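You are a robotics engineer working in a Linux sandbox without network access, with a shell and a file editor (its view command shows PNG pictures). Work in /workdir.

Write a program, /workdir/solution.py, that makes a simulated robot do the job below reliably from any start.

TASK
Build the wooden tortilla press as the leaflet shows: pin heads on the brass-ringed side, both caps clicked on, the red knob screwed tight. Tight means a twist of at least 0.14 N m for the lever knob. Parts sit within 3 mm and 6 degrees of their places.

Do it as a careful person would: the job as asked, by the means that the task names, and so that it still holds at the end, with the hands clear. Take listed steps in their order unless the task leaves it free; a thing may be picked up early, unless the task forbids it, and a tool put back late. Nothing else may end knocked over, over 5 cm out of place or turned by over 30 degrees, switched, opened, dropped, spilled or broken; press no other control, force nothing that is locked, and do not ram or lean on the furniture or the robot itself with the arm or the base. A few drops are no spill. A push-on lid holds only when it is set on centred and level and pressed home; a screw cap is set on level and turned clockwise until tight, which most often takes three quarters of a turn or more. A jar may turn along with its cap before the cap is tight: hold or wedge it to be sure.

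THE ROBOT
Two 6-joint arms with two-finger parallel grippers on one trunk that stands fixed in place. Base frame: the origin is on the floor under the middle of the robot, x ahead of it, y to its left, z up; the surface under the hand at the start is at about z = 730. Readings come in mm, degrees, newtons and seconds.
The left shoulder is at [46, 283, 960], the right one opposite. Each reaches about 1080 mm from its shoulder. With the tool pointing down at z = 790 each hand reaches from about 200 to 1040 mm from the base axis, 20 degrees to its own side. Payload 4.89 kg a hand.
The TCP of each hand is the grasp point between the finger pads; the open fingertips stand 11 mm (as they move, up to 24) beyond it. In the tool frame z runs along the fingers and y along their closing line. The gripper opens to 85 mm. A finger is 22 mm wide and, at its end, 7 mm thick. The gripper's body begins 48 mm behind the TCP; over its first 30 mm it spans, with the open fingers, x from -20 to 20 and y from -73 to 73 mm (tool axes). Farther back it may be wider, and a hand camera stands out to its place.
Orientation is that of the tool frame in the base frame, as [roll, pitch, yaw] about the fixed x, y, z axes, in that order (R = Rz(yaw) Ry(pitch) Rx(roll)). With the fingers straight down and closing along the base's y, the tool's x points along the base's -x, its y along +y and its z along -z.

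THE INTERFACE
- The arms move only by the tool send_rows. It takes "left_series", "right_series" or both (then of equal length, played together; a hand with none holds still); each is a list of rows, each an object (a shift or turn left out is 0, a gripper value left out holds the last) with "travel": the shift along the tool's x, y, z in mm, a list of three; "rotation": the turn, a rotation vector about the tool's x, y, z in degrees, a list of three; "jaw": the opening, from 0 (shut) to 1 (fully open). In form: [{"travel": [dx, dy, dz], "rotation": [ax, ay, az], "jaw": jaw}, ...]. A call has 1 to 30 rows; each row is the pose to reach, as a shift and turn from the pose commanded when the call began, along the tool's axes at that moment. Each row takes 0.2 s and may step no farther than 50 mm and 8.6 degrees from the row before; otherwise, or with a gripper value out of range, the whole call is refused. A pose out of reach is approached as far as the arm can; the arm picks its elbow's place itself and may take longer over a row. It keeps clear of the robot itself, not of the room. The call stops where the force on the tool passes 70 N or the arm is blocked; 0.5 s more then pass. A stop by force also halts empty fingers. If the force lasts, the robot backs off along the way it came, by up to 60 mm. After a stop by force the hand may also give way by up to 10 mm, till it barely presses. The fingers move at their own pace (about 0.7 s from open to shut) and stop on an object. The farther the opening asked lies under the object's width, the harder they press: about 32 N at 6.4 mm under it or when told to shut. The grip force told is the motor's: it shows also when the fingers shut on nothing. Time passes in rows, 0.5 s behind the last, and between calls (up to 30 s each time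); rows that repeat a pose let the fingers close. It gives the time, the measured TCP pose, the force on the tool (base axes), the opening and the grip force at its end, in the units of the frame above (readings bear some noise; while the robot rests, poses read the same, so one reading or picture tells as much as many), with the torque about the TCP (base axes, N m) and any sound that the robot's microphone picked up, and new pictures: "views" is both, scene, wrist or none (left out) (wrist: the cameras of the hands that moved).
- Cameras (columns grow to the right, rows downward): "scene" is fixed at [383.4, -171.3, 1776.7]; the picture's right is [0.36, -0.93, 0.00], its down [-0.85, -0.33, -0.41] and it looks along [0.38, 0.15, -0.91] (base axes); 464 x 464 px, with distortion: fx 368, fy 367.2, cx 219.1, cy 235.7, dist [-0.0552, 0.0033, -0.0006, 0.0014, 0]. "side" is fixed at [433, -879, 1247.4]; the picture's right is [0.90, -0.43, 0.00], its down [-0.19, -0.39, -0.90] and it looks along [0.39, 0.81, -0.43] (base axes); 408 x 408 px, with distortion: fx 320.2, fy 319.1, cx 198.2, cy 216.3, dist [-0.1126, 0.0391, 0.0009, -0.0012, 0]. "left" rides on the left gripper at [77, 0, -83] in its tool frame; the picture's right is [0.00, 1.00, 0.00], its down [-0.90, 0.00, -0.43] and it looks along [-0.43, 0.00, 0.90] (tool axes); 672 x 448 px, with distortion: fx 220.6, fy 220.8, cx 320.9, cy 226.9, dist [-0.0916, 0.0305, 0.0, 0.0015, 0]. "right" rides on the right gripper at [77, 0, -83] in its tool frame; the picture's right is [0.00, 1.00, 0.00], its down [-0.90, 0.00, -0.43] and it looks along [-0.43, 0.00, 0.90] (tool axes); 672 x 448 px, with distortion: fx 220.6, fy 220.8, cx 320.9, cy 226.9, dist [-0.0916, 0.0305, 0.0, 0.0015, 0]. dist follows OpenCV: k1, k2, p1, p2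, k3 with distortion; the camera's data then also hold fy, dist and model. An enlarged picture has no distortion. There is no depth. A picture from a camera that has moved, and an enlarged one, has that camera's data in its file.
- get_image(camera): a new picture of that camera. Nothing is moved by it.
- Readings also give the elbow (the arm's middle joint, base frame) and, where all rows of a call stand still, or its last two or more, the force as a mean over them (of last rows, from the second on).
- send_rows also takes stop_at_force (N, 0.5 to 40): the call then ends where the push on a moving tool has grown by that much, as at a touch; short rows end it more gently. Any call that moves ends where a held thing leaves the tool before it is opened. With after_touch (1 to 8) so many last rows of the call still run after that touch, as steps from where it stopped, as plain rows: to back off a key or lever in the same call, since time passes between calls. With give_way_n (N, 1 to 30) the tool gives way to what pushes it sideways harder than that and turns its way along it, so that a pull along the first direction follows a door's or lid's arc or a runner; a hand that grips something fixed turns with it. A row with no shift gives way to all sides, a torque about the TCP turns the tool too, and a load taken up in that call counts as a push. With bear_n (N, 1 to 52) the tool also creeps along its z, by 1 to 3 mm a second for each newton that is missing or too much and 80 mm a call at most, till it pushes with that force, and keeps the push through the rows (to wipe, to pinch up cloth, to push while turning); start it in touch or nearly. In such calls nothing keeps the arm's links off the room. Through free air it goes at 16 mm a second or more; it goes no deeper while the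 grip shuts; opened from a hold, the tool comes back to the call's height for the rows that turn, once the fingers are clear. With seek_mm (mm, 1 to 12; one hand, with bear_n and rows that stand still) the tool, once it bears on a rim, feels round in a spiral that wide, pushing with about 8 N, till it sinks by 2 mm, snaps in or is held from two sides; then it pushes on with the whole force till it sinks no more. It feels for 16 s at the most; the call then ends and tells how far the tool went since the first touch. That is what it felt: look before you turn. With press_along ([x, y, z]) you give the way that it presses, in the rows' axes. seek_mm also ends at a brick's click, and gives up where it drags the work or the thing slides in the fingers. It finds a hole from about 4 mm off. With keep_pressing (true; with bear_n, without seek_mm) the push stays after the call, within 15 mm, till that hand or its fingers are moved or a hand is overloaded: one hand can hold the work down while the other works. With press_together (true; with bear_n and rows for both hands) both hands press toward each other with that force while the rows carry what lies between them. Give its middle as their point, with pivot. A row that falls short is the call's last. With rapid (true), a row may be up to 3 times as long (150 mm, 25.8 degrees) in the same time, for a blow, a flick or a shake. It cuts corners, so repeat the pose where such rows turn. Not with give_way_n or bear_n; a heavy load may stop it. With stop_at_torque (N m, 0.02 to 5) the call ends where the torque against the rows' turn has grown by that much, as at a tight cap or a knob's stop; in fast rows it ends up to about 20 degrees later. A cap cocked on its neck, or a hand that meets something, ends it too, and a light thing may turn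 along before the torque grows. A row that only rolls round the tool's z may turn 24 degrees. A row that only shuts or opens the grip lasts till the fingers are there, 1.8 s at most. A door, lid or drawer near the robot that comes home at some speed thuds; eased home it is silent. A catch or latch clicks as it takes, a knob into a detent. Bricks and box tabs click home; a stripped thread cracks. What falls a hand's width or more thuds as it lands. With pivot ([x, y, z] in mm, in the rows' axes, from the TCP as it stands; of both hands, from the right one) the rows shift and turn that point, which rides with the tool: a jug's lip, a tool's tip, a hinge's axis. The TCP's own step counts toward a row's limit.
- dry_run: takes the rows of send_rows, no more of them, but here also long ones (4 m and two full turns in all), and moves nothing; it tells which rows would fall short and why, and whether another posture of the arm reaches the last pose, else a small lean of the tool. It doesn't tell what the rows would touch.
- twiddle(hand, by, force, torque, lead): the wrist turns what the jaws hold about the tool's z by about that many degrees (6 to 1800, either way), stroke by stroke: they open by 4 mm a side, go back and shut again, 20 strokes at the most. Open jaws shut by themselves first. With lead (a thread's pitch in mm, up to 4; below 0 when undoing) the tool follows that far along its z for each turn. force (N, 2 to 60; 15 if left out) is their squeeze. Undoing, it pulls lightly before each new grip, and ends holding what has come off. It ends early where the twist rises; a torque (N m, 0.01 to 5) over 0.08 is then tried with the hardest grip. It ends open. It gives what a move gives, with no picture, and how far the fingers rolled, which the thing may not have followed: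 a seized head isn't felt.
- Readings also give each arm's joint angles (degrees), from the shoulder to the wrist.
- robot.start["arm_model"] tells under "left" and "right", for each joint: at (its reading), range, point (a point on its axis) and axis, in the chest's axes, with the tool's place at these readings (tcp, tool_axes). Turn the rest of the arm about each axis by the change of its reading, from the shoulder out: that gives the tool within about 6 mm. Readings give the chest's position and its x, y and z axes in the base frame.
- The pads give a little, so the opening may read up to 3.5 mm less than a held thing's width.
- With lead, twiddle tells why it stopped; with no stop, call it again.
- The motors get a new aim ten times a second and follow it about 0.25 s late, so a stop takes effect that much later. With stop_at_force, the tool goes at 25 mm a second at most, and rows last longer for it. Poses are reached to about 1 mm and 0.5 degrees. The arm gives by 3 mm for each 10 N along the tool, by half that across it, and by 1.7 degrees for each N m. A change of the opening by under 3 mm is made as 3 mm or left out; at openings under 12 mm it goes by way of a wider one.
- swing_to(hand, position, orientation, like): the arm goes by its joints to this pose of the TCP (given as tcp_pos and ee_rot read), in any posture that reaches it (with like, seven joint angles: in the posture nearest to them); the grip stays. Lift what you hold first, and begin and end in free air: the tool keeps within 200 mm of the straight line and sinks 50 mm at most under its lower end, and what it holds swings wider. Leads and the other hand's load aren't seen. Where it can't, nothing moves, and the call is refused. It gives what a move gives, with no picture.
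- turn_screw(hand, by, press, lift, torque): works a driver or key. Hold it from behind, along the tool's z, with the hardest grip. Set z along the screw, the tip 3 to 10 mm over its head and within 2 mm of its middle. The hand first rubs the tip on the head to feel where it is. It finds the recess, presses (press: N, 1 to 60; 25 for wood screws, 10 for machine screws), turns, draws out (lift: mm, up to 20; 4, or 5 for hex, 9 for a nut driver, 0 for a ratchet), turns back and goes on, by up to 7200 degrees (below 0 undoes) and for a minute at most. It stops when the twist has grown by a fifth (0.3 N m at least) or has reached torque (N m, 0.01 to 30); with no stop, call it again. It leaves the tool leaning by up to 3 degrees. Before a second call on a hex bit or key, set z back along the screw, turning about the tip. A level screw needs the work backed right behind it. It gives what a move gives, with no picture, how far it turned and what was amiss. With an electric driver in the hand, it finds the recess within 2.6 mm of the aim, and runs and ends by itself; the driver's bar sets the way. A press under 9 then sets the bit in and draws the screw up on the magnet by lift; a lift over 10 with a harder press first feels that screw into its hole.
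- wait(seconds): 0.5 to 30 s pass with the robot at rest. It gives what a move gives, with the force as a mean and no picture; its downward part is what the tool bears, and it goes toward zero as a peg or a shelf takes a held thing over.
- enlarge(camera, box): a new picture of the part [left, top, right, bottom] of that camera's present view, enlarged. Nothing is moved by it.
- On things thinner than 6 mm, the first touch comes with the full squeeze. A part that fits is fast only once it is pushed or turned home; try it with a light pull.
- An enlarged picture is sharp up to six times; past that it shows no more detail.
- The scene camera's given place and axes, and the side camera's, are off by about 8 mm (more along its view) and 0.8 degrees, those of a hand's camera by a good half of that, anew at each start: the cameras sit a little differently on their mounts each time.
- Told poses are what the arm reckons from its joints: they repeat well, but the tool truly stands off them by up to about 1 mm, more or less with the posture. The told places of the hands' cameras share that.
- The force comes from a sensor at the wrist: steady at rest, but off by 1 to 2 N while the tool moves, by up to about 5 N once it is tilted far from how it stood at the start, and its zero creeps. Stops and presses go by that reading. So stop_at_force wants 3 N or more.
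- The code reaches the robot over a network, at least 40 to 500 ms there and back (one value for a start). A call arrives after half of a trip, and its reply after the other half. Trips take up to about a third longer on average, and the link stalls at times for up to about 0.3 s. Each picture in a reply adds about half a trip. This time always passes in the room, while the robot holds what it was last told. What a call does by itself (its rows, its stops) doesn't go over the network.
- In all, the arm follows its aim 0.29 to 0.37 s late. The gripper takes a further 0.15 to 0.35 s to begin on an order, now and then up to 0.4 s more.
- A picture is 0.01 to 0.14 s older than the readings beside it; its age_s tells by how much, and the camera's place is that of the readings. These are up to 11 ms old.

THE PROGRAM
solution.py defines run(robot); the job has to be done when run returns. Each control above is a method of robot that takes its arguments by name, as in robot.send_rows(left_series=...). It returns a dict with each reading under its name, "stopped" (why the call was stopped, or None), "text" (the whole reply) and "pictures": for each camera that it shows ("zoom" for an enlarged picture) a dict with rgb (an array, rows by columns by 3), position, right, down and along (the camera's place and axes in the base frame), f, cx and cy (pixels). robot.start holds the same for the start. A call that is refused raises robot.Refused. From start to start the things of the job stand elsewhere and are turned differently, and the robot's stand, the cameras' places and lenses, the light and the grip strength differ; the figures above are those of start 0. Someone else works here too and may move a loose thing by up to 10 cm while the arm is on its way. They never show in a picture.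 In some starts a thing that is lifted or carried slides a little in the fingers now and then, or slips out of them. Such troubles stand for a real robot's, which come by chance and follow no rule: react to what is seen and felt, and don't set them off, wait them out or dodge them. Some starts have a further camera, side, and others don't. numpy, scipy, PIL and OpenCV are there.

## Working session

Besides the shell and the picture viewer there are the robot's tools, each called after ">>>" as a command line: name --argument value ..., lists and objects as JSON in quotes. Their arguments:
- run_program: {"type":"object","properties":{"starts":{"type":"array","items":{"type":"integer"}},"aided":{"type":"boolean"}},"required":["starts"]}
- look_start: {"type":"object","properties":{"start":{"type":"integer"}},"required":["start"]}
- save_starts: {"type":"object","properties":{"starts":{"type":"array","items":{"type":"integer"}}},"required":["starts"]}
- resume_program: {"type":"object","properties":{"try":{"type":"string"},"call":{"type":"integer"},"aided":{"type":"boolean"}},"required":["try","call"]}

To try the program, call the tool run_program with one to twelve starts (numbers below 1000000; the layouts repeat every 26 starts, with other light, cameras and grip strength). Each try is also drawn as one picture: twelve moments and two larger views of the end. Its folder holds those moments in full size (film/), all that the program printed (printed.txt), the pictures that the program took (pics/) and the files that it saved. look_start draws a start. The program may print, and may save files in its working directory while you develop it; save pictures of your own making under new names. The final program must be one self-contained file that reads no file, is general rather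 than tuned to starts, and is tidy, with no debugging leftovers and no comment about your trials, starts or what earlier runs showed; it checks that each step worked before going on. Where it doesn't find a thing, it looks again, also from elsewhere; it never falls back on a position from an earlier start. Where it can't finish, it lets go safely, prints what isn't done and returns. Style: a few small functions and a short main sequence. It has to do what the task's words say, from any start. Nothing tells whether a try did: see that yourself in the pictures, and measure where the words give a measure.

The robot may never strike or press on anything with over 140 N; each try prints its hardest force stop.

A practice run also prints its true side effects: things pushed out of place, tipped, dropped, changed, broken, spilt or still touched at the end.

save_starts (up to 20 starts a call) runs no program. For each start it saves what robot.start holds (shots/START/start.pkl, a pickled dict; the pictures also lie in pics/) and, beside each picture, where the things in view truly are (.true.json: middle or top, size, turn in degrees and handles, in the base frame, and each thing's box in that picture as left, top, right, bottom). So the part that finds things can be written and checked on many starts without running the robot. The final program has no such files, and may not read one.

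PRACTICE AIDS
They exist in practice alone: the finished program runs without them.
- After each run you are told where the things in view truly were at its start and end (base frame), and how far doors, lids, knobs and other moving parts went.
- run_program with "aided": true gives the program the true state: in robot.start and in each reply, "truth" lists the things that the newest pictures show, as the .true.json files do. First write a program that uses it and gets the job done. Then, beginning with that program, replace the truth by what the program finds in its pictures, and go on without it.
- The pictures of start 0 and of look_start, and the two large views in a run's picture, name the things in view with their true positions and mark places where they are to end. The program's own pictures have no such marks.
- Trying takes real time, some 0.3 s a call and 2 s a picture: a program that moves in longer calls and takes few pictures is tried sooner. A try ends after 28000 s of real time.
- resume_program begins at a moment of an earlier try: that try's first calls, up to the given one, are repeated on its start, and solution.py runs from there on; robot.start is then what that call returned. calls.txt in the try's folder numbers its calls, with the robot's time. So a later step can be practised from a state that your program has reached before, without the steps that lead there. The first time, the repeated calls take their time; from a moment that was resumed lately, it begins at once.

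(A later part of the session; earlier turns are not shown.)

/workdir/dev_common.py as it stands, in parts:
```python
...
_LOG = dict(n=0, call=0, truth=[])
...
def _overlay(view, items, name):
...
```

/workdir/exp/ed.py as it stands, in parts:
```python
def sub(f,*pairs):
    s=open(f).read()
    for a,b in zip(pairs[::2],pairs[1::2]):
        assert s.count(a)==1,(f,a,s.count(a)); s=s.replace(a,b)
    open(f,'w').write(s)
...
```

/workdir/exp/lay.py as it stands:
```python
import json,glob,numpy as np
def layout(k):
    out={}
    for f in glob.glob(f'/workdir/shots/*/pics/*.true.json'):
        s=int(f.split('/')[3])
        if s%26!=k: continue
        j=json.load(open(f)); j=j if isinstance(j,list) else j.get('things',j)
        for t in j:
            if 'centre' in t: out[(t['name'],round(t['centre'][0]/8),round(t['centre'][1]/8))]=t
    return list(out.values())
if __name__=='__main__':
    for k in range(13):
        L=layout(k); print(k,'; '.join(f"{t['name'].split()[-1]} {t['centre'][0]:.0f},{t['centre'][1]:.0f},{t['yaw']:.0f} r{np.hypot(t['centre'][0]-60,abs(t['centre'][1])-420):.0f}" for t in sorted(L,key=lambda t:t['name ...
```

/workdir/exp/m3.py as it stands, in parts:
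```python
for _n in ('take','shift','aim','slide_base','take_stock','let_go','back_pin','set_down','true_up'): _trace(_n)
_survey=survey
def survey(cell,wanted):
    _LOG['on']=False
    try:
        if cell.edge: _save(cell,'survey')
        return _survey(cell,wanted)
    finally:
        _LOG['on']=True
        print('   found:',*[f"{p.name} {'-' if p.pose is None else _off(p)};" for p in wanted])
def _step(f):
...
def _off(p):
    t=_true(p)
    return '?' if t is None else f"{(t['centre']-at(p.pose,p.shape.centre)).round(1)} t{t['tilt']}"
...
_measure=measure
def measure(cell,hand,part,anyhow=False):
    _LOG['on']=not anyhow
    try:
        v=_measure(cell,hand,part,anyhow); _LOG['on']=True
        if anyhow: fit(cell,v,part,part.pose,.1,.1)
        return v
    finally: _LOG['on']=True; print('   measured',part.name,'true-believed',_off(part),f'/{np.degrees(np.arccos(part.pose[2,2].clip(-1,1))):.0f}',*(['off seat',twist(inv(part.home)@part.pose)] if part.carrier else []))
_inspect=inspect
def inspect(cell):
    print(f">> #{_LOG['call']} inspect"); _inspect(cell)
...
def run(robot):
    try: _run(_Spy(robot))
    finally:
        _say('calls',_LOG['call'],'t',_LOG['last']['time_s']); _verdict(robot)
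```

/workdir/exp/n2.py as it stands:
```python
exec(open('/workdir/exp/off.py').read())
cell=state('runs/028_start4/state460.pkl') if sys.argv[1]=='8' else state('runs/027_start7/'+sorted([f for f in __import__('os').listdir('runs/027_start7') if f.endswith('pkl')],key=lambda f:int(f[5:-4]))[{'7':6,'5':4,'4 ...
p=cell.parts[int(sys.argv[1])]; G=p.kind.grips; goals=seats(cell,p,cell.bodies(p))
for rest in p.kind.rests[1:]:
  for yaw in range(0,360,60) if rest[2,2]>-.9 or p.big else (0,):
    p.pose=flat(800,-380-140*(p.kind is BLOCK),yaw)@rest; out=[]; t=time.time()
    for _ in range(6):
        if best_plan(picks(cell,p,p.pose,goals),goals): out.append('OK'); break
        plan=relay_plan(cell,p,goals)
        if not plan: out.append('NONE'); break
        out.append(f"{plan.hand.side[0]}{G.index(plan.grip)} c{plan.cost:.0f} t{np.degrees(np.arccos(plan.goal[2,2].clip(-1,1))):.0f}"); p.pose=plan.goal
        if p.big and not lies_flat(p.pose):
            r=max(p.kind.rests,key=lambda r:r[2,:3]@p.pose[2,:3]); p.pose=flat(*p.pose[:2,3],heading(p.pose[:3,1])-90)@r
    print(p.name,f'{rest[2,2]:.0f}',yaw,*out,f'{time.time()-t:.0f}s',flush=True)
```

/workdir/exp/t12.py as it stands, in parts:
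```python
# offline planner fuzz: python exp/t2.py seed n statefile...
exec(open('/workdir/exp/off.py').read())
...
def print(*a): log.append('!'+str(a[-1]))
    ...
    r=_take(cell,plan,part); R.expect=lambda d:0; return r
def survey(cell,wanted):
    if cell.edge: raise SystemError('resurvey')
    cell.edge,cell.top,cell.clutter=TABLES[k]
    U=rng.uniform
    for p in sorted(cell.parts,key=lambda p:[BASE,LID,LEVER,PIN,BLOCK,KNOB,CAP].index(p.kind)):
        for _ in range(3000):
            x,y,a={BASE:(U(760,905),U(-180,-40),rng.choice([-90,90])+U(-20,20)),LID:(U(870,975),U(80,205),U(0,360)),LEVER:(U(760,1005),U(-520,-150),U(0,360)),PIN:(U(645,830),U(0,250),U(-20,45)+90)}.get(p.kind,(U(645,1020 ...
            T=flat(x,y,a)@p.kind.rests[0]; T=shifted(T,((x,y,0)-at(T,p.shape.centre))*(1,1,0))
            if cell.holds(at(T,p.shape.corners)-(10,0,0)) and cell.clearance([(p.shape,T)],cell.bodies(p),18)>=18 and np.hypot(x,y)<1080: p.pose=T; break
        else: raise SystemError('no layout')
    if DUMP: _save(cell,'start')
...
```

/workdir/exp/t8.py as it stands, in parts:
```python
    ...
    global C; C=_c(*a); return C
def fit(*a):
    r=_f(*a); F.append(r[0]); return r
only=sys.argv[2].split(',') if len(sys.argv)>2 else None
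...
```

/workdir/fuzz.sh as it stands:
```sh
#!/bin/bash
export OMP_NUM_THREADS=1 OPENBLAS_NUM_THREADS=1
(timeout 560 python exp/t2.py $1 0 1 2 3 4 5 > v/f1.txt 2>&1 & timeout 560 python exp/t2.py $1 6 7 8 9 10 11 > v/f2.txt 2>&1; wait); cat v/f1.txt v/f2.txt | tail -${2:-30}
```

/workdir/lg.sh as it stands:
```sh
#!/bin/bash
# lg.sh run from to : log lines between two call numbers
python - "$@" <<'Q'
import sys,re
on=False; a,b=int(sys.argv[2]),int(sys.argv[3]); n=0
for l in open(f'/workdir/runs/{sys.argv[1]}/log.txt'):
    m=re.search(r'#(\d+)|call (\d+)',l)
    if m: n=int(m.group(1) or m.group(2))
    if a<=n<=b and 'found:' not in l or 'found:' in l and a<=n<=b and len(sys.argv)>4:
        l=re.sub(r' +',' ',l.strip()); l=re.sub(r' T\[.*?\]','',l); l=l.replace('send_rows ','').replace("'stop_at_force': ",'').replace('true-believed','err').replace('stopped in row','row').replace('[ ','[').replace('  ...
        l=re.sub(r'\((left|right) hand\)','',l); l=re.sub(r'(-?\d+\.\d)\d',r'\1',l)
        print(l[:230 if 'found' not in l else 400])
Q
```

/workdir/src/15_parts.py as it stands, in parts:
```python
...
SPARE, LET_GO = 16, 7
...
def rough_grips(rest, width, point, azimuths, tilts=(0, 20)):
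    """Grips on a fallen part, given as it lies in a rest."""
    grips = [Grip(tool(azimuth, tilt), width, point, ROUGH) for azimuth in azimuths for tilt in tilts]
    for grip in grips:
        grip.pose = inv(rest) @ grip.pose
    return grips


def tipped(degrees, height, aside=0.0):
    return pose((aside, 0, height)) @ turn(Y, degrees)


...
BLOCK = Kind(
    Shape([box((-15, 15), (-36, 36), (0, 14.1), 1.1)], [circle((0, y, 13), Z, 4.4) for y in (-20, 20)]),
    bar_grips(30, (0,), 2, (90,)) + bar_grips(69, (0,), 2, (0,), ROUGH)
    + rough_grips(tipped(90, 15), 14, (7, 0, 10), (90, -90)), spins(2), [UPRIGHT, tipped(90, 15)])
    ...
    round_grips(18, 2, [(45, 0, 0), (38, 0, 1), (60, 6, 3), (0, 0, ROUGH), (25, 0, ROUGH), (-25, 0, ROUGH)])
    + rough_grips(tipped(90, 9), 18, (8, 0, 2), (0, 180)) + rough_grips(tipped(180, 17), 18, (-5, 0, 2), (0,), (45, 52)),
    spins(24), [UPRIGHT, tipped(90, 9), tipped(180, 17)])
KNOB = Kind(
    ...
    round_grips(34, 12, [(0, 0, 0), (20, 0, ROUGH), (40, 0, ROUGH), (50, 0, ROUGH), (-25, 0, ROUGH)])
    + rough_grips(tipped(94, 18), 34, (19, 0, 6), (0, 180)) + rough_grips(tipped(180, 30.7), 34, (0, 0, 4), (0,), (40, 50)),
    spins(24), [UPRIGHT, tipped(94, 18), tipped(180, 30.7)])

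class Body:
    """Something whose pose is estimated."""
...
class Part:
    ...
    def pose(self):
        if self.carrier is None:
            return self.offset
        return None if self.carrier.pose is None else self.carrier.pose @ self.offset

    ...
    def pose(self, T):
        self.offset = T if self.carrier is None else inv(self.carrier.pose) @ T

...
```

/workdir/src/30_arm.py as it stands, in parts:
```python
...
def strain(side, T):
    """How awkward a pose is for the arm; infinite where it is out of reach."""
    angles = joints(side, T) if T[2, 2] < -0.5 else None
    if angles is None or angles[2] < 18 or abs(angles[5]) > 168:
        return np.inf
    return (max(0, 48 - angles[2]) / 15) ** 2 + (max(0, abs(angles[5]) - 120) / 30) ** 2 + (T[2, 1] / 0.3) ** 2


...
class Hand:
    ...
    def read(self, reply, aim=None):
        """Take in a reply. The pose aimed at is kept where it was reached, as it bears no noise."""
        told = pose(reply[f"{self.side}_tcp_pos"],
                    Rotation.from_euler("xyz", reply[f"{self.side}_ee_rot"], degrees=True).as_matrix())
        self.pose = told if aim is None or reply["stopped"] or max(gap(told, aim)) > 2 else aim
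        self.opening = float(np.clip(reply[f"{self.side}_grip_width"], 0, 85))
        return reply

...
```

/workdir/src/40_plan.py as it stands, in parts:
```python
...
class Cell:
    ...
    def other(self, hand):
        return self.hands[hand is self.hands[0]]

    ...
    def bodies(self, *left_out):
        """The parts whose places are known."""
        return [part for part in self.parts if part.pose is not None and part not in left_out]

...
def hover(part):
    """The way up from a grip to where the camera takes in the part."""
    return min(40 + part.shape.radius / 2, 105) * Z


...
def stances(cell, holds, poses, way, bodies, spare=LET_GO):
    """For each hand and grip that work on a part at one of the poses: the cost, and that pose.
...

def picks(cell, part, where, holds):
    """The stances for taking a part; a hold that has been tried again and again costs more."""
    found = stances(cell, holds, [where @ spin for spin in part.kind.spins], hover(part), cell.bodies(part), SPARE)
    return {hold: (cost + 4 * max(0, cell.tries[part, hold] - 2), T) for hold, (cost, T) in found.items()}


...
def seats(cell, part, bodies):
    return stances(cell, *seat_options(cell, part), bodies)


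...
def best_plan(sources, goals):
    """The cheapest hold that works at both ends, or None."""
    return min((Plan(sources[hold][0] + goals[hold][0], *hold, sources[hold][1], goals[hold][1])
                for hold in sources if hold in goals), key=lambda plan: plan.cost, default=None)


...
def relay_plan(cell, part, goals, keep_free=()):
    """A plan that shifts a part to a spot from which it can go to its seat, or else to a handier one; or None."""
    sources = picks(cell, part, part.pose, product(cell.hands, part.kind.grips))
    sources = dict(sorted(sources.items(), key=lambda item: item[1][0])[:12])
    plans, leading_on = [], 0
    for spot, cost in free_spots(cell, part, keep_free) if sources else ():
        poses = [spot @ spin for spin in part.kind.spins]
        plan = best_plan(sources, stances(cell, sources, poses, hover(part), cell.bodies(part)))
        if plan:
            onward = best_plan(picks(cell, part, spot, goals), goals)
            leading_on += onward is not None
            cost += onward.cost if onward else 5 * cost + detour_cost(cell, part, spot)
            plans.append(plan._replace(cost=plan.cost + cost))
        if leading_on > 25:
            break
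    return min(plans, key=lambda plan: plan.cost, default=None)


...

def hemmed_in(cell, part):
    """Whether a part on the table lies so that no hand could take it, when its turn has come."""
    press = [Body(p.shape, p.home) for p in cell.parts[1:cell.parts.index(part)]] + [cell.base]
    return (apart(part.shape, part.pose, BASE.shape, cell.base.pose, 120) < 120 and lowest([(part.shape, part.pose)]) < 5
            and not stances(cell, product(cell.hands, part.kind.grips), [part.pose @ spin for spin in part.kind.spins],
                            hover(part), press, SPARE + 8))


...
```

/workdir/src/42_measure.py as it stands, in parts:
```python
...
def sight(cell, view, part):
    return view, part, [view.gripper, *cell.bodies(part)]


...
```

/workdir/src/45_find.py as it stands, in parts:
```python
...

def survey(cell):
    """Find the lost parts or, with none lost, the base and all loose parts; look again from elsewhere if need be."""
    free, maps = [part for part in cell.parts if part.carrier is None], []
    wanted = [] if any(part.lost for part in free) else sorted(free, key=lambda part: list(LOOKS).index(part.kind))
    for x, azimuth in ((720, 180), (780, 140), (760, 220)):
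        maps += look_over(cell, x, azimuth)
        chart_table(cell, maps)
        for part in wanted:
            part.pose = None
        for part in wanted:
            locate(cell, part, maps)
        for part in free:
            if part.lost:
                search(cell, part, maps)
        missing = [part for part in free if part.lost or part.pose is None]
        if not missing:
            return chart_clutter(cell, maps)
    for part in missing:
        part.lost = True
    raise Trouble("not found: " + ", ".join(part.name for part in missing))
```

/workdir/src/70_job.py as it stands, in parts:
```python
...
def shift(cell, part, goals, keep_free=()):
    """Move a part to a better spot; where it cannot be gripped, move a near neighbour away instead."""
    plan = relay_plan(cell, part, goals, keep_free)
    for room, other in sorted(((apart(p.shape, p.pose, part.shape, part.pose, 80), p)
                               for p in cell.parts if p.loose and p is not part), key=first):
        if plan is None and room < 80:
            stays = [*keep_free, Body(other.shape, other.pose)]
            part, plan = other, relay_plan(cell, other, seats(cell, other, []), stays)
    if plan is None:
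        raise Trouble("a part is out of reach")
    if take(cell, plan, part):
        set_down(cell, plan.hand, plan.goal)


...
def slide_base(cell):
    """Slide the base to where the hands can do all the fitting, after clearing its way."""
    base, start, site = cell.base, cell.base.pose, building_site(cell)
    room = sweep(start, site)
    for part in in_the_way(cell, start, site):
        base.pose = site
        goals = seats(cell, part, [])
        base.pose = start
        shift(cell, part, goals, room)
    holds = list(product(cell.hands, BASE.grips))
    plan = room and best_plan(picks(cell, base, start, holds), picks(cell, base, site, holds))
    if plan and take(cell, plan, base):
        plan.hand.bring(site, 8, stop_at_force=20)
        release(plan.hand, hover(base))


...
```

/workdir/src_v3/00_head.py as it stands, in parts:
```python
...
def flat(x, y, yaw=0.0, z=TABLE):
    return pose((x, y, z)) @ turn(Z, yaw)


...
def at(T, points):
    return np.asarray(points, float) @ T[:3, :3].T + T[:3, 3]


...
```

```bash
cd /workdir && python --version && cat > /tmp/e.py <<'E'
exec(open('exp/ed.py').read())
sub('src/15_parts.py',"""    + rough_grips(tipped(90, 9), 18, (8, 0, 2), (0, 180)) + rough_grips(tipped(180, 17), 18, (-5, 0, 2), (0,), (45, 52)),""",
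"""    + rough_grips(tipped(90, 9), 18, (8, 0, 2), (0, 180))
    + rough_grips(tipped(180, 17), 18, (-6, 0, 2), (0,), (45, 52)),""",
"""    + rough_grips(tipped(94, 18), 34, (19, 0, 6), (0, 180)) + rough_grips(tipped(180, 30.7), 34, (0, 0, 4), (0,), (40, 50)),""",
"""    + rough_grips(tipped(94, 18), 34, (19, 0, 6), (0, 180))
    + rough_grips(tipped(180, 30.7), 34, (0, 0, 4), (0,), (40, 50)),""")
sub('exp/m3.py',"'take_stock',","'search',",
"""def survey(cell,wanted):""","def survey(cell):","_survey(cell,wanted)","_survey(cell)","for p in wanted])","for p in cell.parts if p.carrier is None])",
"def measure(cell,hand,part,anyhow=False):\n    _LOG['on']=not anyhow\n","def measure(cell,hand,part):\n",
"""        v=_measure(cell,hand,part,anyhow); _LOG['on']=True
        if anyhow: fit(cell,v,part,part.pose,.1,.1)
        return v
""","        return _measure(cell,hand,part)\n",
"_LOG['last']['time_s']","_LOG['last'].get('time_s')",
"_inspect=inspect\n","""_examine=examine
def examine(cell,part,views):
    s,T=_examine(cell,part,views); P=part.pose; part.pose=T
    print(f'   examined {part.name} {len(views)} views sup {s:.2f} at',at(T,part.shape.centre).round(0),f'tilt {np.degrees(np.arccos(T[2,2].clip(-1,1))):.0f} off',_off(part))
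    if views:
        _LOG['n']+=1; _overlay(views[0],[sight(cell,views[0],part)[1:]+((255,255,0),)],f"o{_LOG['n']:03d}.png"); print(f"     o{_LOG['n']:03d}")
    part.pose=P; return s,T
_inspect=inspect
""")
for f in ('exp/t2.py','exp/t12.py'): sub(f,"def survey(cell,wanted):","def survey(cell):")
sub('exp/t8.py',"def fit(*a):\n    r=_f(*a);","def fit(*a,**k):\n    r=_f(*a,**k);")
sub('exp/n2.py',"flat(800,-380-140*(p.kind is BLOCK),yaw)","flat(*eval(sys.argv[2]),yaw)","G=p.kind.grips;","G=p.kind.grips; print([(q.name,q.pose[:2,3].round()) for q in cell.parts if q.carrier is None]);")
E
python /tmp/e.py; cat exp/load.py exp/fake.py; export OMP_NUM_THREADS=1 OPENBLAS_NUM_THREADS=1; (timeout 500 python exp/n2.py 7 800,-380 > v/a.txt 2>&1 & timeout 500 python exp/n2.py 4 720,-380 > v/b.txt 2>&1; wait); cat v/a.txt v/b.txt
```

```text
Python 3.13.15
import glob,pickle,sys,time
for f in sorted(glob.glob('/workdir/src/*.py')): exec(compile(open(f).read(),f,'exec'))
np.set_printoptions(precision=2, suppress=True, linewidth=160)
from mont import mont
from PIL import Image
class Fake:
    class Refused(Exception): pass
    def __init__(s,start,truth=None):
        s.start=dict(start,truth=truth); s.T={d:pose(start[d+'_tcp_pos'],Rotation.from_euler('xyz',start[d+'_ee_rot'],degrees=True).as_matrix()) for d in SIDES}
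        s.w={d:85. for d in SIDES}; s.t=0; s.pics=0; s.expect=lambda d:0
    def reply(s,**k):
        r=dict(stopped=None,text='snap',**k)
        for d in SIDES:
            r[d+'_tcp_pos']=s.T[d][:3,3].tolist(); r[d+'_ee_rot']=Rotation.from_matrix(s.T[d][:3,:3]).as_euler('xyz',degrees=True).tolist(); r[d+'_grip_width']=s.w[d]; r[d+'_force']=[0,0,0]; r[d+'_torque']=[0,0,0]
        return r
    def send_rows(s,**k):
        for d in SIDES:
            rows=k.get(d+'_series')
            if not rows: continue
            assert len(rows)<=30
            T0=P=s.T[d]
            for r in rows:
                T=T0@nudge(np.r_[r['travel'],r['rotation']]); a,b=gap(P,T); assert a<=50 and b<=(8.6 if a>.01 else 24),(a,b); P=T
                q=joints(d,T); assert q is not None and abs(q[5])<175,(d,T,q)
                if 'jaw' in r: s.w[d]=r['jaw']*85 if r['jaw']>0 else s.expect(d)
            s.T[d]=T; n=len(rows)
        s.t+=n*.2+.5
        return s.reply()
    def pic(s,d):
        s.pics+=1; C=s.T[d]@CAMERA
        return dict(rgb=np.zeros((448,672,3),np.uint8),position=C[:3,3],right=C[:3,0],down=C[:3,1],along=C[:3,2],f=400,cx=336,cy=224)
    def enlarge(s,camera,box): return s.reply(pictures={'zoom':s.pic(camera)})
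    def get_image(s,camera): return s.reply(pictures={camera:s.pic(camera)})
    def twiddle(s,**k): return s.reply()
    def wait(s,**k): return s.reply()
[('base', array([ 717., -135.])), ('lever cap', array([ 984., -408.])), ('knob', array([ 859., -505.]))]
lever cap 0 0 r8 c11 t90 OK 2s
lever cap 0 60 OK 0s
lever cap 0 120 OK 0s
lever cap 0 180 OK 0s
lever cap 0 240 r6 c11 t90 OK 2s
lever cap 0 300 r8 c11 t90 OK 2s
lever cap -1 0 r10 c11 t90 OK 3s
[('base', array([ 718., -136.])), ('block', array([ 843., -276.])), ('lever', array([ 798., -409.])), ('lever pin', array([739., 154.])), ('lever cap', array([ 984., -408.])), ('knob', array([ 859., -505.]))]
block 0 0 r20 c249 t90 r15 c10 t0 OK 7s
block 0 60 r20 c250 t90 r15 c10 t0 OK 9s
block 0 120 r20 c250 t90 r15 c10 t0 OK 9s
block 0 180 r20 c249 t90 r15 c10 t0 OK 8s
block 0 240 NONE 0s
block 0 300 NONE 0s
```

```bash
cd /workdir && export OMP_NUM_THREADS=1 OPENBLAS_NUM_THREADS=1; (timeout 500 python exp/n2.py 4 850,60 > v/a.txt 2>&1 & timeout 500 python exp/n2.py 4 680,-500 > v/b.txt 2>&1; wait); cat v/a.txt v/b.txt
```

```text
[('base', array([ 718., -136.])), ('block', array([ 843., -276.])), ('lever', array([ 798., -409.])), ('lever pin', array([739., 154.])), ('lever cap', array([ 984., -408.])), ('knob', array([ 859., -505.]))]
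block 0 0 l23 c246 t90 r15 c10 t0 OK 10s
block 0 60 l20 c246 t90 l15 c10 t0 OK 10s
block 0 120 l15 c10 t0 OK 2s
block 0 180 l15 c10 t0 OK 2s
block 0 240 l22 c246 t90 r15 c10 t0 OK 11s
block 0 300 l21 c246 t90 r15 c10 t0 OK 9s
[('base', array([ 718., -136.])), ('block', array([ 843., -276.])), ('lever', array([ 798., -409.])), ('lever pin', array([739., 154.])), ('lever cap', array([ 984., -408.])), ('knob', array([ 859., -505.]))]
block 0 0 r23 c257 t90 r15 c10 t0 OK 8s
block 0 60 r15 c13 t0 OK 2s
block 0 120 r20 c257 t90 r15 c10 t0 OK 9s
block 0 180 r15 c11 t0 OK 2s
block 0 240 r22 c257 t90 r15 c10 t0 OK 6s
block 0 300 r22 c257 t90 r15 c10 t0 OK 8s
```

```bash
cd /workdir && ./fuzz.sh 0
```

```text
0 site[711. -42.]12 base:l0 lid:l1 pin:l3 cap:r4 block:r2 lever:r2 pin:l3 cap:r3 knob:r1 knob:r3 sim 401 cpu 23
1 site[764. -73.]24 base:r0 lid:l2 pin:l6 cap:r3 block:r2 lever:r12 lever:r3 pin:l3 cap:r3 knob:r3 knob:r8 sim 435 cpu 16
2 site[813. -83.]12 base:l0 lid:l2 pin:r8 cap:r6 cap:l3 block:r2 lever:r4 lever:r3 pin:l3 pin:r3 cap:r8 cap:l4 knob:r0 knob:r0 sim 597 cpu 56
3 site[ 726. -176.]0 base:r0 lid:l2 pin:l3 cap:r3 block:r4 lever:r4 pin:l3 cap:r3 knob:r1 knob:r1 sim 426 cpu 7
4 site[826. -52.]0 lid:l15 lid:l1 pin:l3 pin:r3 cap:l4 block:r3 lever:r19 lever:r3 pin:l3 pin:r3 cap:r8 cap:l6 knob:r0 knob:l0 sim 601 cpu 46
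5 site[ 723. -140.]12 block:r2 base:r0 lid:l1 pin:l3 cap:r5 block:r6 lever:r2 pin:l3 cap:r3 knob:r1 knob:r3 sim 432 cpu 26
6 site[ 821. -168.]12 base:r0 lid:l6 lid:l2 pin:r3 cap:l6 block:r2 lever:r3 pin:l4 pin:r4 cap:l4 knob:r6 knob:r0 knob:r0 sim 536 cpu 21
7 site[ 715. -135.]0 base:r0 lid:l1 pin:l4 cap:r3 block:r2 lever:r2 pin:l3 cap:r3 knob:r6 knob:r1 knob:r1 sim 440 cpu 22
8 site[ 714. -109.]12 base:r0 lid:l1 pin:l3 cap:r7 block:r2 lever:r2 pin:l3 cap:r3 knob:r2 knob:r4 sim 442 cpu 24
9 site[ 730. -162.]0 cap:l1 base:r0 lid:l6 lid:r4 pin:l3 cap:r3 block:r5 lever:r2 lever:r2 pin:l3 cap:r3 knob:r1 knob:r2 sim 535 cpu 45
10 site[ 716. -196.]12 base:r0 lid:l4 pin:l3 cap:r3 block:r2 lever:r2 pin:l3 cap:r3 knob:r0 knob:r0 sim 427 cpu 9
11 site[723. -86.]24 cap:r0 knob:l2 base:r0 lid:l1 pin:l4 cap:r3 block:r2 lever:r2 pin:l3 cap:r3 knob:r1 knob:r2 sim 494 cpu 45
```

```bash
cd /workdir && export OMP_NUM_THREADS=1 OPENBLAS_NUM_THREADS=1; (for s in 16 27; do timeout 280 python exp/t12.py $s $((s+1)); done > v/a.txt 2>&1 & for s in 30 60; do timeout 280 python exp/t12.py $s $((s+1)); done > v/b.txt 2>&1; wait); cat v/a.txt v/b.txt; cp exp/tables.pkl v/tables_bak.pkl; timeout 250 python exp/t8.py 'runs/008_start[17]*/survey.pkl'; cp v/tables_bak.pkl exp/tables.pkl
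```

```text
16 7 site[ 762. -167.]0 block:r5 base:r0 lid:l4 lid:l2 pin:l3 pin:r3 cap:l7 block:r2 lever:r2 pin:r4 moved[647. 105.] pin:r3 cap:r5 cap:l3 knob:l0 knob:r0 sim 597 cpu 96
27 0 site[ 766. -163.]12 base:r0 lid:l1 pin:l3 pin:r3 cap:r6 cap:l3 block:r2 lever:r3 pin:r8 cap:r5 moved[ 756. -442.] cap:r5 cap:l3 knob:l9 knob:l0 knob:r0 sim 593 cpu 60
30 1 site[ 822. -107.]0 knob:l1 base:r0 lid:l2 pin:l3 pin:r3 cap:r15 moved[ 927. -209.] cap:r6 cap:l3 block:r2 lever:r3 pin:l4 pin:r4 cap:r6 cap:l3 knob:r0 knob:r0 sim 625 cpu 72
60 2 site[ 771. -181.]24 cap:r1 base:r0 lid:l3 pin:l6 cap:r9 cap:r7 cap:r7 cap:r8 cap:r7 block:r8 moved[ 714. -295.] block:r9 block:r2 lever:r4 pin:l3 !a part is out of reach !== checkpoint x call 900060 !== checkpoint x call 900060 FAIL resurvey sim 459 cpu 124
start 10 edge 610.0
start 11 edge 610.0
start 7 edge 610.0
```

View /workdir/v/fuzz60.png

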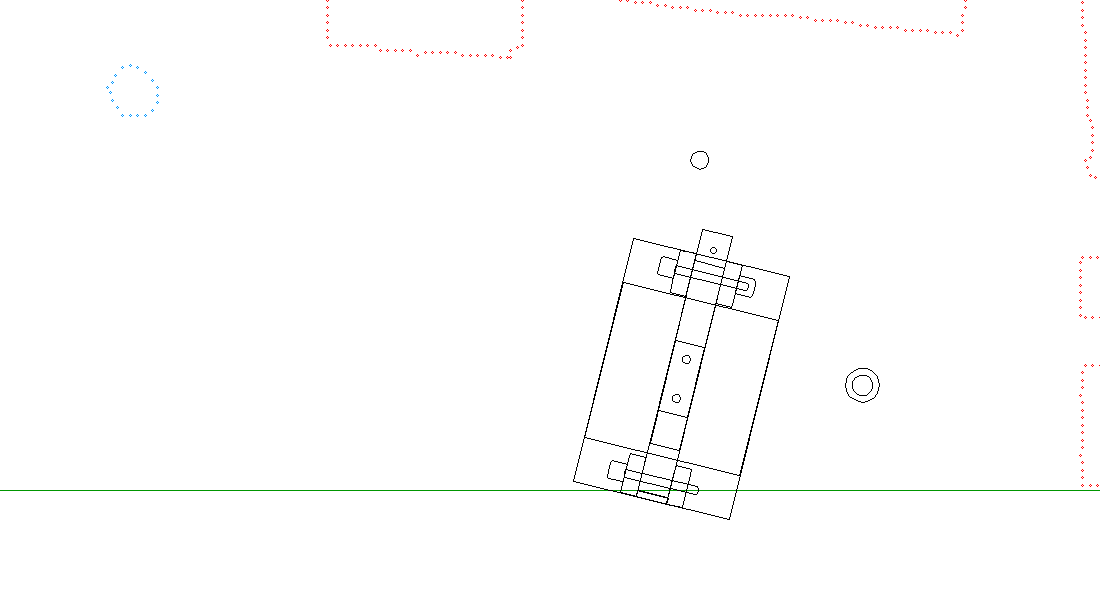

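```bash
cd /workdir && export OMP_NUM_THREADS=1 OPENBLAS_NUM_THREADS=1; sed -i 's/log.append(f"{part.name.replace(.lever .,..).replace(.lid .,..)}:{plan.hand.side\[0\]}{plan.cost:.0f}")/log.append(f"{part.name.replace('"'lever ','2').replace('lid ','1')"'}:{plan.hand.side[0]}{plan.cost:.0f}"+(f"{part.pose[:2,3].round()}>{plan.goal[:3,3].round()}" if DUMP else ""))/' exp/t12.py && grep -n "log.append(f\"{part" exp/t12.py && timeout 500 python exp/t12.py 60 61 d; rm -f state0.pkl
```

```text
11:    log.append(f"{part.name.replace('lever ','2').replace('lid ','1')}:{plan.hand.side[0]}{plan.cost:.0f}"+(f"{part.pose[:2,3].round()}>{plan.goal[:3,3].round()}" if DUMP else ""))
60 2 !== checkpoint start call 0 site[ 771. -181.]24 2cap:r1[ 900. -193.]>[ 990. -200.  730.] base:r0[811. -91.]>[ 771. -181.  730.] lid:l3[912. 195.]>[ 771. -181.  758.] 1pin:l6[702. 226.]>[ 881. -175.  793.] 1cap:r9[ 930. -535.]>[ 710. -520.  730.] 1cap:r7[ 710. -520.]>[ 710. -520.  730.] 1cap:r7[ 710. -520.]>[ 710. -520.  730.] 1cap:r8[ 710. -520.]>[ 710. -520.  730.] 1cap:r7[ 710. -520.]>[ 865. -238.  793.] block:r8[ 770. -307.]>[ 870. -360.  730.] moved[ 714. -295.] block:r9[ 714. -295.]>[ 870. -360.  730.] block:r2[ 870. -360.]>[ 771. -181.  806.] lever:r4[ 847. -429.]>[ 771. -181.  820.] 2pin:l3[692. 100.]>[ 677. -125.  833.] !a part is out of reach !== checkpoint x call 900060 !== checkpoint x call 900060 FAIL resurvey sim 459 cpu 120
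```

```bash
cd /workdir && cat > /tmp/e.py <<'E'
exec(open('exp/ed.py').read())
sub('src/30_arm.py',"T[2, 2] < -0.5 else","T[2, 2] < -0.49 else")
sub('src/40_plan.py',
'''def picks(cell, part, where, holds):
    """The stances for taking a part; a hold that has been tried again and again costs more."""
    found = stances(cell, holds, [where @ spin for spin in part.kind.spins], hover(part), cell.bodies(part), SPARE)
''','''def picks(cell, part, where, holds, to_come=()):
    """The stances for taking a part; a hold that has been tried again and again costs more."""
    poses = [where @ spin for spin in part.kind.spins]
    found = stances(cell, holds, poses, hover(part), [*cell.bodies(part), *to_come], SPARE)
''',
"onward = best_plan(picks(cell, part, spot, goals), goals)","onward = best_plan(picks(cell, part, spot, goals, keep_free), goals)",
'''def hemmed_in(cell, part):
    """Whether a part on the table lies so that no hand could take it, when its turn has come."""
    press = [Body(p.shape, p.home) for p in cell.parts[1:cell.parts.index(part)]] + [cell.base]
''','''def press_before(cell, part):
    """The press as it will stand when a part's turn has come."""
    return [Body(p.shape, p.home if p.host else p.pose) for p in cell.parts[:cell.parts.index(part)]]


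def hemmed_in(cell, part):
    """Whether a part on the table lies so that no hand could take it, when its turn has come."""
''',"hover(part), press, SPARE + 8))","hover(part), press_before(cell, part), SPARE + 8))")
sub('src/70_job.py',"stays = [*keep_free, Body(other.shape, other.pose)]","stays = [*keep_free, *press_before(cell, other), Body(other.shape, other.pose)]",
"""        goals = seats(cell, part, [])
        base.pose = start
        shift(cell, part, goals, room)""","""        goals, press = seats(cell, part, []), press_before(cell, part)
        base.pose = start
        shift(cell, part, goals, room + press)""")
E
python /tmp/e.py; export OMP_NUM_THREADS=1 OPENBLAS_NUM_THREADS=1; timeout 500 python exp/t12.py 60 61 d; rm -f state0.pkl; ./build.sh dev_common.py exp/m3.py exp/m6.py
```

```text
60 2 !== checkpoint start call 0 site[ 771. -181.]24 2cap:r3[ 900. -193.]>[790.  40. 730.] base:r0[811. -91.]>[ 771. -181.  730.] lid:l3[912. 195.]>[ 771. -181.  758.] 1pin:l6[702. 226.]>[ 881. -175.  793.] 1cap:r9[ 930. -535.]>[ 710. -520.  730.] 1cap:r7[ 710. -520.]>[ 865. -238.  793.] block:r8[ 770. -307.]>[ 870. -360.  730.] moved[ 714. -295.] block:r9[ 714. -295.]>[ 870. -360.  730.] block:r2[ 870. -360.]>[ 771. -181.  806.] lever:r4[ 847. -429.]>[ 771. -181.  820.] 2pin:l3[692. 100.]>[ 677. -125.  833.] 2cap:r3[790.  40.]>[ 661. -187.  833.] knob:r3[ 765. -363.]>[ 899. -213.  846.] knob:r7[ 899. -213.]>[ 899. -213.  851.] sim 511 cpu 71
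1712 lines
```

>>> run_program --starts '[1,3,5,8]' --aided true

```text
start 1: the program ran to its end; ended at 1076 s after 422 calls; force stops 0; side effects: none; picture: runs/030_start1/film.png
truly, at the start (base frame, mm): press base middle [904.0, -103.0, 790.0], turned -95.0 degrees; press lid middle [916.0, 192.0, 759.0], turned -180.0 degrees; pressure block middle [822.0, -273.0, 737.0], turned 91.0 degrees; press lever middle [972.0, -360.0, 749.0], turned -178.0 degrees; hinge pin middle [707.0, 124.0, 737.0], turned 12.0 degrees; hinge pin middle [803.0, 198.0, 737.0], turned 16.0 degrees; lever knob middle [705.0, -390.0, 745.0], turned 111.0 degrees; pin cap middle [780.0, -326.0, 738.0], turned -159.0 degrees; pin cap middle [872.0, -360.0, 738.0], turned -158.0 degrees
truly, at the end (base frame, mm): press base middle [747.0, -128.0, 790.0], turned -129.0 degrees; press lid middle [762.0, -140.0, 787.0], turned -130.0 degrees; pressure block middle [750.0, -184.0, 787.0], turned 36.0 degrees; press lever middle [972.0, -360.0, 749.0], turned -178.0 degrees; hinge pin middle [830.0, -193.0, 792.0], turned -39.0 degrees; hinge pin middle [779.0, 208.0, 737.0], turned 4.0 degrees; lever knob middle [705.0, -390.0, 745.0], turned 111.0 degrees; pin cap middle [803.0, -226.0, 792.0], turned -39.0 degrees; pin cap middle [872.0, -360.0, 738.0], turned -158.0 degrees; domino box middle [450.0, -780.0, 775.0], turned 4.0 degrees
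#50 DROP lid at 0.4 [898. 132. 905.] in base [-243.   22.]
#51 heard: thud
#52 the lid slipped out of the fingers
#172 DROP block at 0.8 [ 786. -131.  847.] in base [41. 48.]
#174 the block slipped out of the fingers
#216 a part is out of reach
#267 a part is out of reach
#317 a part is out of reach
#368 a part is out of reach
#418 a part is out of reach
gave up
calls 421 t 1075.8
end: lid 0,0,0; pin 1,0,-1; cap 0,0,-1; block OFF; lever OFF; pin OFF; cap OFF; knob OFF

start 3: the program ran to its end; ended at 2053 s after 718 calls; force stops 0; side effects: none; picture: runs/030_start3/film.png
truly, at the start (base frame, mm): press base middle [766.0, -176.0, 790.0], turned -86.0 degrees; press lid middle [882.0, 83.0, 759.0], turned -96.0 degrees; pressure block middle [993.0, -160.0, 737.0], turned 118.0 degrees; press lever middle [870.0, -473.0, 749.0], turned 102.0 degrees; hinge pin middle [646.0, 164.0, 737.0], turned 22.0 degrees; hinge pin middle [699.0, 138.0, 737.0], turned 8.0 degrees; lever knob middle [881.0, -304.0, 745.0], turned 5.0 degrees; pin cap middle [724.0, -9.0, 738.0], turned -33.0 degrees; pin cap middle [697.0, -403.0, 738.0], turned 137.0 degrees
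truly, at the end (base frame, mm): press base middle [740.0, -150.0, 790.0], turned -120.0 degrees; press lid middle [757.0, -160.0, 787.0], turned -120.0 degrees; pressure block middle [740.0, -150.0, 813.0], turned 61.0 degrees; press lever middle [754.0, -158.0, 839.0], turned -120.0 degrees; hinge pin middle [833.0, -199.0, 792.0], turned -30.0 degrees; hinge pin middle [650.0, -96.0, 832.0], turned -30.0 degrees; lever knob middle [881.0, -304.0, 745.0], turned 5.0 degrees; pin cap middle [812.0, -237.0, 792.0], turned 150.0 degrees; pin cap middle [659.0, -279.0, 739.0], turned -91.0 degrees; domino box middle [400.0, -780.0, 775.0], turned 4.0 degrees
#78 DROP lid pin at 0.4 [711. 114. 769.] in base [-292.   11.]
#80 the lid pin slipped out of the fingers
#167 DROP lid cap at 0.8 [ 800. -263.  797.] in base [88. 70.]
#169 the lid cap slipped out of the fingers
#210 a part is out of reach
#292 DROP block at 0.5 [ 893. -140.  850.] in base [-86. 127.]
#294 the block slipped out of the fingers
#375 DROP lever at 0.7 [ 818. -283.  857.] in base [ 76. 134.]
#377 the lever slipped out of the fingers
#418 the lever was left to roll over
#460 the lever was left to roll over
#558 the lever cap is not where it was
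#590 a part is out of reach
#626 the lever cap is not where it was
#658 a part is out of reach
#682 the lever cap is not where it was
#714 a part is out of reach
gave up
calls 717 t 2052.6
end: lid 0,1,0; pin -1,0,-1; cap -1,1,-1; block 0,0,0; lever 0,0,0; pin 1,0,-1; cap OFF; knob OFF

start 5: the program ran to its end; ended at 1379 s after 512 calls; force stops 0; side effects: none; picture: runs/030_start5/film.png
truly, at the start (base frame, mm): press base middle [863.0, -110.0, 790.0], turned -96.0 degrees; press lid middle [873.0, 201.0, 759.0], turned -177.0 degrees; pressure block middle [654.0, -103.0, 737.0], turned -14.0 degrees; press lever middle [815.0, -518.0, 749.0], turned -104.0 degrees; hinge pin middle [660.0, 52.0, 737.0], turned 13.0 degrees; hinge pin middle [682.0, 160.0, 737.0], turned -17.0 degrees; lever knob middle [912.0, -298.0, 745.0], turned 153.0 degrees; pin cap middle [892.0, -247.0, 738.0], turned 85.0 degrees; pin cap middle [1018.0, -250.0, 738.0], turned -97.0 degrees
truly, at the end (base frame, mm): press base middle [722.0, -110.0, 790.0], turned -96.0 degrees; press lid middle [740.0, -113.0, 787.0], turned -96.0 degrees; pressure block middle [742.0, 40.0, 737.0], turned 90.0 degrees; press lever middle [815.0, -518.0, 749.0], turned -104.0 degrees; hinge pin middle [660.0, 52.0, 737.0], turned 13.0 degrees; hinge pin middle [836.0, -34.0, 758.0], turned -66.0 degrees; lever knob middle [912.0, -298.0, 745.0], turned 153.0 degrees; pin cap middle [892.0, -247.0, 738.0], turned 85.0 degrees; pin cap middle [1018.0, -250.0, 738.0], turned -97.0 degrees; domino box middle [400.0, -780.0, 775.0], turned 4.0 degrees
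#87 DROP lid pin at 1.0 [835. -24. 791.] in base [-98. 105.]
#89 the lid pin slipped out of the fingers
#159 no clear way for the left hand
#228 no clear way for the left hand
#298 no clear way for the left hand
#368 no clear way for the left hand
#507 the lid pin was missed by the fingers
gave up
calls 511 t 1379.1
end: lid 1,-1,0; pin OFF; cap OFF; block OFF; lever OFF; pin OFF; cap OFF; knob OFF

start 8: the program ran to its end; ended at 1299 s after 496 calls; force stops 0; side effects: none; picture: runs/030_start8/film.png
truly, at the start (base frame, mm): press base middle [814.0, -79.0, 790.0], turned -85.0 degrees; press lid middle [879.0, 158.0, 759.0], turned 25.0 degrees; pressure block middle [820.0, -231.0, 737.0], turned 65.0 degrees; press lever middle [765.0, -436.0, 749.0], turned 145.0 degrees; hinge pin middle [666.0, 164.0, 737.0], turned -16.0 degrees; hinge pin middle [736.0, 210.0, 737.0], turned 13.0 degrees; lever knob middle [907.0, -241.0, 745.0], turned -90.0 degrees; pin cap middle [961.0, -245.0, 738.0], turned -15.0 degrees; pin cap middle [648.0, -260.0, 738.0], turned -120.0 degrees
truly, at the end (base frame, mm): press base middle [722.0, -116.0, 790.0], turned -84.0 degrees; press lid middle [741.0, -115.0, 787.0], turned -84.0 degrees; pressure block middle [722.0, -116.0, 813.0], turned 95.0 degrees; press lever middle [738.0, -115.0, 839.0], turned -84.0 degrees; hinge pin middle [617.0, -123.0, 832.0], turned 5.0 degrees; hinge pin middle [827.0, -104.0, 792.0], turned 6.0 degrees; lever knob middle [854.0, -103.0, 862.0], turned 121.0 degrees; pin cap middle [621.0, -166.0, 832.0], turned -175.0 degrees; pin cap middle [831.0, -147.0, 792.0], turned 6.0 degrees; domino box middle [400.0, -730.0, 775.0], turned 4.0 degrees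; domino middle [397.0, -835.0, 754.0], turned -116.0 degrees; domino middle [441.0, -853.0, 754.0], turned -174.0 degrees; domino middle [583.0, -833.0, 754.0], turned -143.0 degrees
#35 the base was missed by the fingers
#75 DROP lid at 0.3 [852.  84. 853.] in base [-183.  150.]
#76 heard: thud
#77 the lid slipped out of the fingers
#141 DROP lid pin at 0.3 [764. 162. 768.] in base [-271.   71.]
#143 the lid pin slipped out of the fingers
#235 DROP block at 1.0 [ 734. -127.  835.] in base [15. 12.]
#237 the block slipped out of the fingers
#329 DROP lever at 0.7 [ 772. -230.  875.] in base [121.  41.]
#331 the lever slipped out of the fingers
calls 495 t 1298.5
end: lid 1,0,0; pin 2,1,-1; cap 2,0,-1; block 0,0,0; lever 1,0,0; pin -1,0,-1; cap -1,-1,-1; knob 1,1,1
```

```bash
cd /workdir && ./lg.sh 030_start1 170 220; echo; ./lg.sh 030_start3 540 600; echo; ./lg.sh 030_start5 85 162
```

```text
#170 {8} r p[822.1 -272.9 757.1] F[0.1 -0.3 0.7] w46.1
Setback: the block slipped out of the fingers
>> #174 let_go
== checkpoint survey call 178
>> #193 search block
examined block 3 views sup 0.9 at [777. -127. 786.] tilt 0 off [0.2 0.2 0.6] t0
o020
>> #203 slide_base
>> #203 take [left cost 0.0 grip 0.0 to [743.7 -132.6 729.7]] base
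fit o021 f416 base sup 0.9 [-0.7 -0.1 -1.0 -0.0 0.0 0.2]
measured base err [0. -1.1 0.6] t0 /0
#209 {8} l p[671.9 -22.3 842.9] F[0. 0. -0.1] w79.2
#211 {20} l p[666. -61.3 842.7] F[2.5 7. 0.8] w63.2
>> #213 inspect
fit o022 f371 base sup 0.9 [0.4 -0.1 -0.5 -0.0 -0.0 0.2]
measured base err [0.5 0.3 0.1] t0 /0
fit o022 f371 base sup 0.8 [0.0 -0.0 -0.5 -0.0 -0.0 0.0]
fit o022 f371 lid sup 0.9 [-0.1 0.0 0.2 -0. 0. -0.0]
lies lid [0.1 -0.4 -0.1] true [-0.1 0.2]
== checkpoint lay_on block call 216
>> #216 shift block
Setback: a part is out of reach
>> #216 let_go
== checkpoint survey call 220

#547 {5} l p[684.7 -35.8 850.5] F[1.2 0. -1.5] w17.8
#548 {5} l p[675.8 -51.3 850.7] F[0.9 0.1 -1.5] w17.8 row 8 : touch
>> #550 inspect
fit o060 f374 base sup 0.8 [2.0 -1.7 -0.8 -0.0 -0.0 0.1]
measured base err [1.6 1. 0.4] t0 /0
fit o060 f374 base sup 0.8 [-0.0 0.0 -0.7 -0.0 -0.0 -0.0]
fit o060 f374 lid sup 0.9 [0.0 -0.0 -0. -0. -0. -0.0]
fit o060 f374 lever sup 0.8 [0.1 -0.1 0.0 -0. -0. 0.0]
lies lid [-0.0 -0. -0.0] true [0.1 0.7]
lies lever [0.2 0.5 -0.0] true [-0.0 0.2]
== checkpoint click_cap lever cap call 555
>> #555 take [right cost 2.6 grip 0.0 to [631.3 -127.0 832.2]] lever cap
fit o061 f1292 lever cap sup 0.5 [-3.9 -2.3 -0.0 0. -0. 0.4]
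measured lever cap err [3.3 -4.2 0.5] t90 /0
Setback: the lever cap is not where it was
>> #558 let_go
== checkpoint survey call 562
>> #577 search lever cap
examined lever cap 3 views sup 0.8 at [718. -272. 736.] tilt 90 off [0.4 0.5 3.2] t90
o062
>> #587 slide_base
>> #587 inspect
fit o063 f375 base sup 0.8 [0.0 -0.0 -0.8 -0.0 -0.0 -0.0]
measured base err [1.5 0.9 0.4] t0 /0
fit o063 f375 base sup 0.7 [-0.0 0.0 -0.7 -0.0 -0.0 0.0]
fit o063 f375 lid sup 0.9 [0.0 -0.0 -0.0 -0. -0. -0.0]
fit o063 f375 lever sup 0.8 [0. 0.0 0.0 -0. -0. -0.0]
lies lid [-0.0 -0.0 -0.1] true [0.1 0.7]
lies lever [0.2 0.5 -0.1] true [-0.0 0.2]
== checkpoint click_cap lever cap call 590
>> #590 shift lever cap
Setback: a part is out of reach
>> #590 let_go
== checkpoint survey call 593

#85 {8} l p[707.1 204.7 758.2] F[0.9 -0.1 0.4] w34.4
Setback: the lid pin slipped out of the fingers
>> #89 let_go
== checkpoint survey call 93
>> #108 search lid pin
examined lid pin 3 views sup 0.4 at [1047. -28. 736.] tilt 92 off [-210.6 -5.9 22.4] t63
o009
== checkpoint noway call 120
noway right [[-0.95, 0.0, -0.14, 879.12], [0.0, 1.0, 0.0, -119.23], [0.14, 0.0, -0.95, 901.94], [0.0, 0.0, 0.0, 1.0]] 85
== checkpoint noway call 120
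noway right [[-0.63, 0.76, -0.12, 902.41], [0.74, 0.63, 0.13, -77.94], [0.14, 0.0, -0.95, 901.94], [0.0, 0.0, 0.0, 1.0]] 85
== checkpoint noway call 120
noway right [[-0.63, -0.76, -0.12, 898.24], [-0.74, 0.63, -0.13, -158.13], [0.14, 0.0, -0.95, 901.94], [0.0, 0.0, 0.0, 1.0]] 85
== checkpoint noway call 120
noway right [[-0.95, 0.0, -0.14, 850.17], [0.0, 1.0, 0.0, 1.86], [0.14, 0.0, -0.95, 901.94], [0.0, 0.0, 0.0, 1.0]] 85
== checkpoint noway call 120
noway right [[-0.63, 0.76, -0.12, 873.61], [0.74, 0.63, 0.13, 44.18], [0.14, 0.0, -0.95, 901.94], [0.0, 0.0, 0.0, 1.0]] 85
== checkpoint noway call 120
noway right [[-0.63, -0.76, -0.12, 868.39], [-0.74, 0.63, -0.13, -37.67], [0.14, 0.0, -0.95, 901.94], [0.0, 0.0, 0.0, 1.0]] 85
examined lid pin 3 views sup 0.5 at [1023. -457. 791.] tilt 94 off [-186.7 422.6 -33.1] t63
o010
>> #144 search lid pin
examined lid pin 3 views sup 0.4 at [1045. -28. 737.] tilt 86 off [-209.3 -6.1 20.8] t63
o011
== checkpoint noway call 156
noway right [[-0.95, 0.0, -0.14, 852.58], [0.0, 1.0, 0.0, 2.05], [0.14, 0.0, -0.95, 901.94], [0.0, 0.0, 0.0, 1.0]] 85
== checkpoint noway call 156
noway right [[-0.63, 0.76, -0.12, 876.07], [0.74, 0.63, 0.13, 44.27], [0.14, 0.0, -0.95, 901.94], [0.0, 0.0, 0.0, 1.0]] 85
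== checkpoint noway call 156
noway right [[-0.63, -0.76, -0.12, 870.74], [-0.74, 0.63, -0.13, -37.48], [0.14, 0.0, -0.95, 901.94], [0.0, 0.0, 0.0, 1.0]] 85
== checkpoint noway call 156
noway right [[-0.95, 0.0, -0.14, 973.48], [0.0, 1.0, 0.0, 161.9], [0.14, 0.0, -0.95, 901.94], [0.0, 0.0, 0.0, 1.0]] 85
== checkpoint noway call 156
noway right [[-0.63, 0.76, -0.12, 996.61], [0.74, 0.63, 0.13, 205.19], [0.14, 0.0, -0.95, 901.94], [0.0, 0.0, 0.0, 1.0]] 85
== checkpoint noway call 156
noway right [[-0.63, -0.76, -0.12, 991.76], [-0.74, 0.63, -0.13, 121.17], [0.14, 0.0, -0.95, 901.94], [0.0, 0.0, 0.0, 1.0]] 85
== checkpoint noway call 156
noway right [[-0.95, 0.0, -0.14, 1021.84], [0.0, 1.0, 0.0, -183.39], [0.14, 0.0, -0.95, 951.94], [0.0, 0.0, 0.0, 1.0]] 85
== checkpoint noway call 156
noway right [[-0.63, 0.76, -0.12, 1044.57], [0.74, 0.63, 0.13, -142.22], [0.14, 0.0, -0.95, 951.94], [0.0, 0.0, 0.0, 1.0]] 85
== checkpoint noway call 156
noway right [[-0.63, -0.76, -0.12, 1041.84], [-0.74, 0.63, -0.13, -222.94], [0.14, 0.0, -0.95, 951.94], [0.0, 0.0, 0.0, 1.0]] 85
== checkpoint noway call 159
noway left [[-0.74, -0.63, 0.13, 760.0], [-0.63, 0.76, 0.12, -40.0], [-0.14, 0.0, -0.95, 1050.0], [0.0, 0.0, 0.0, 1.0]] 85
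Setback: no clear way for the left hand
>> #159 let_go
```

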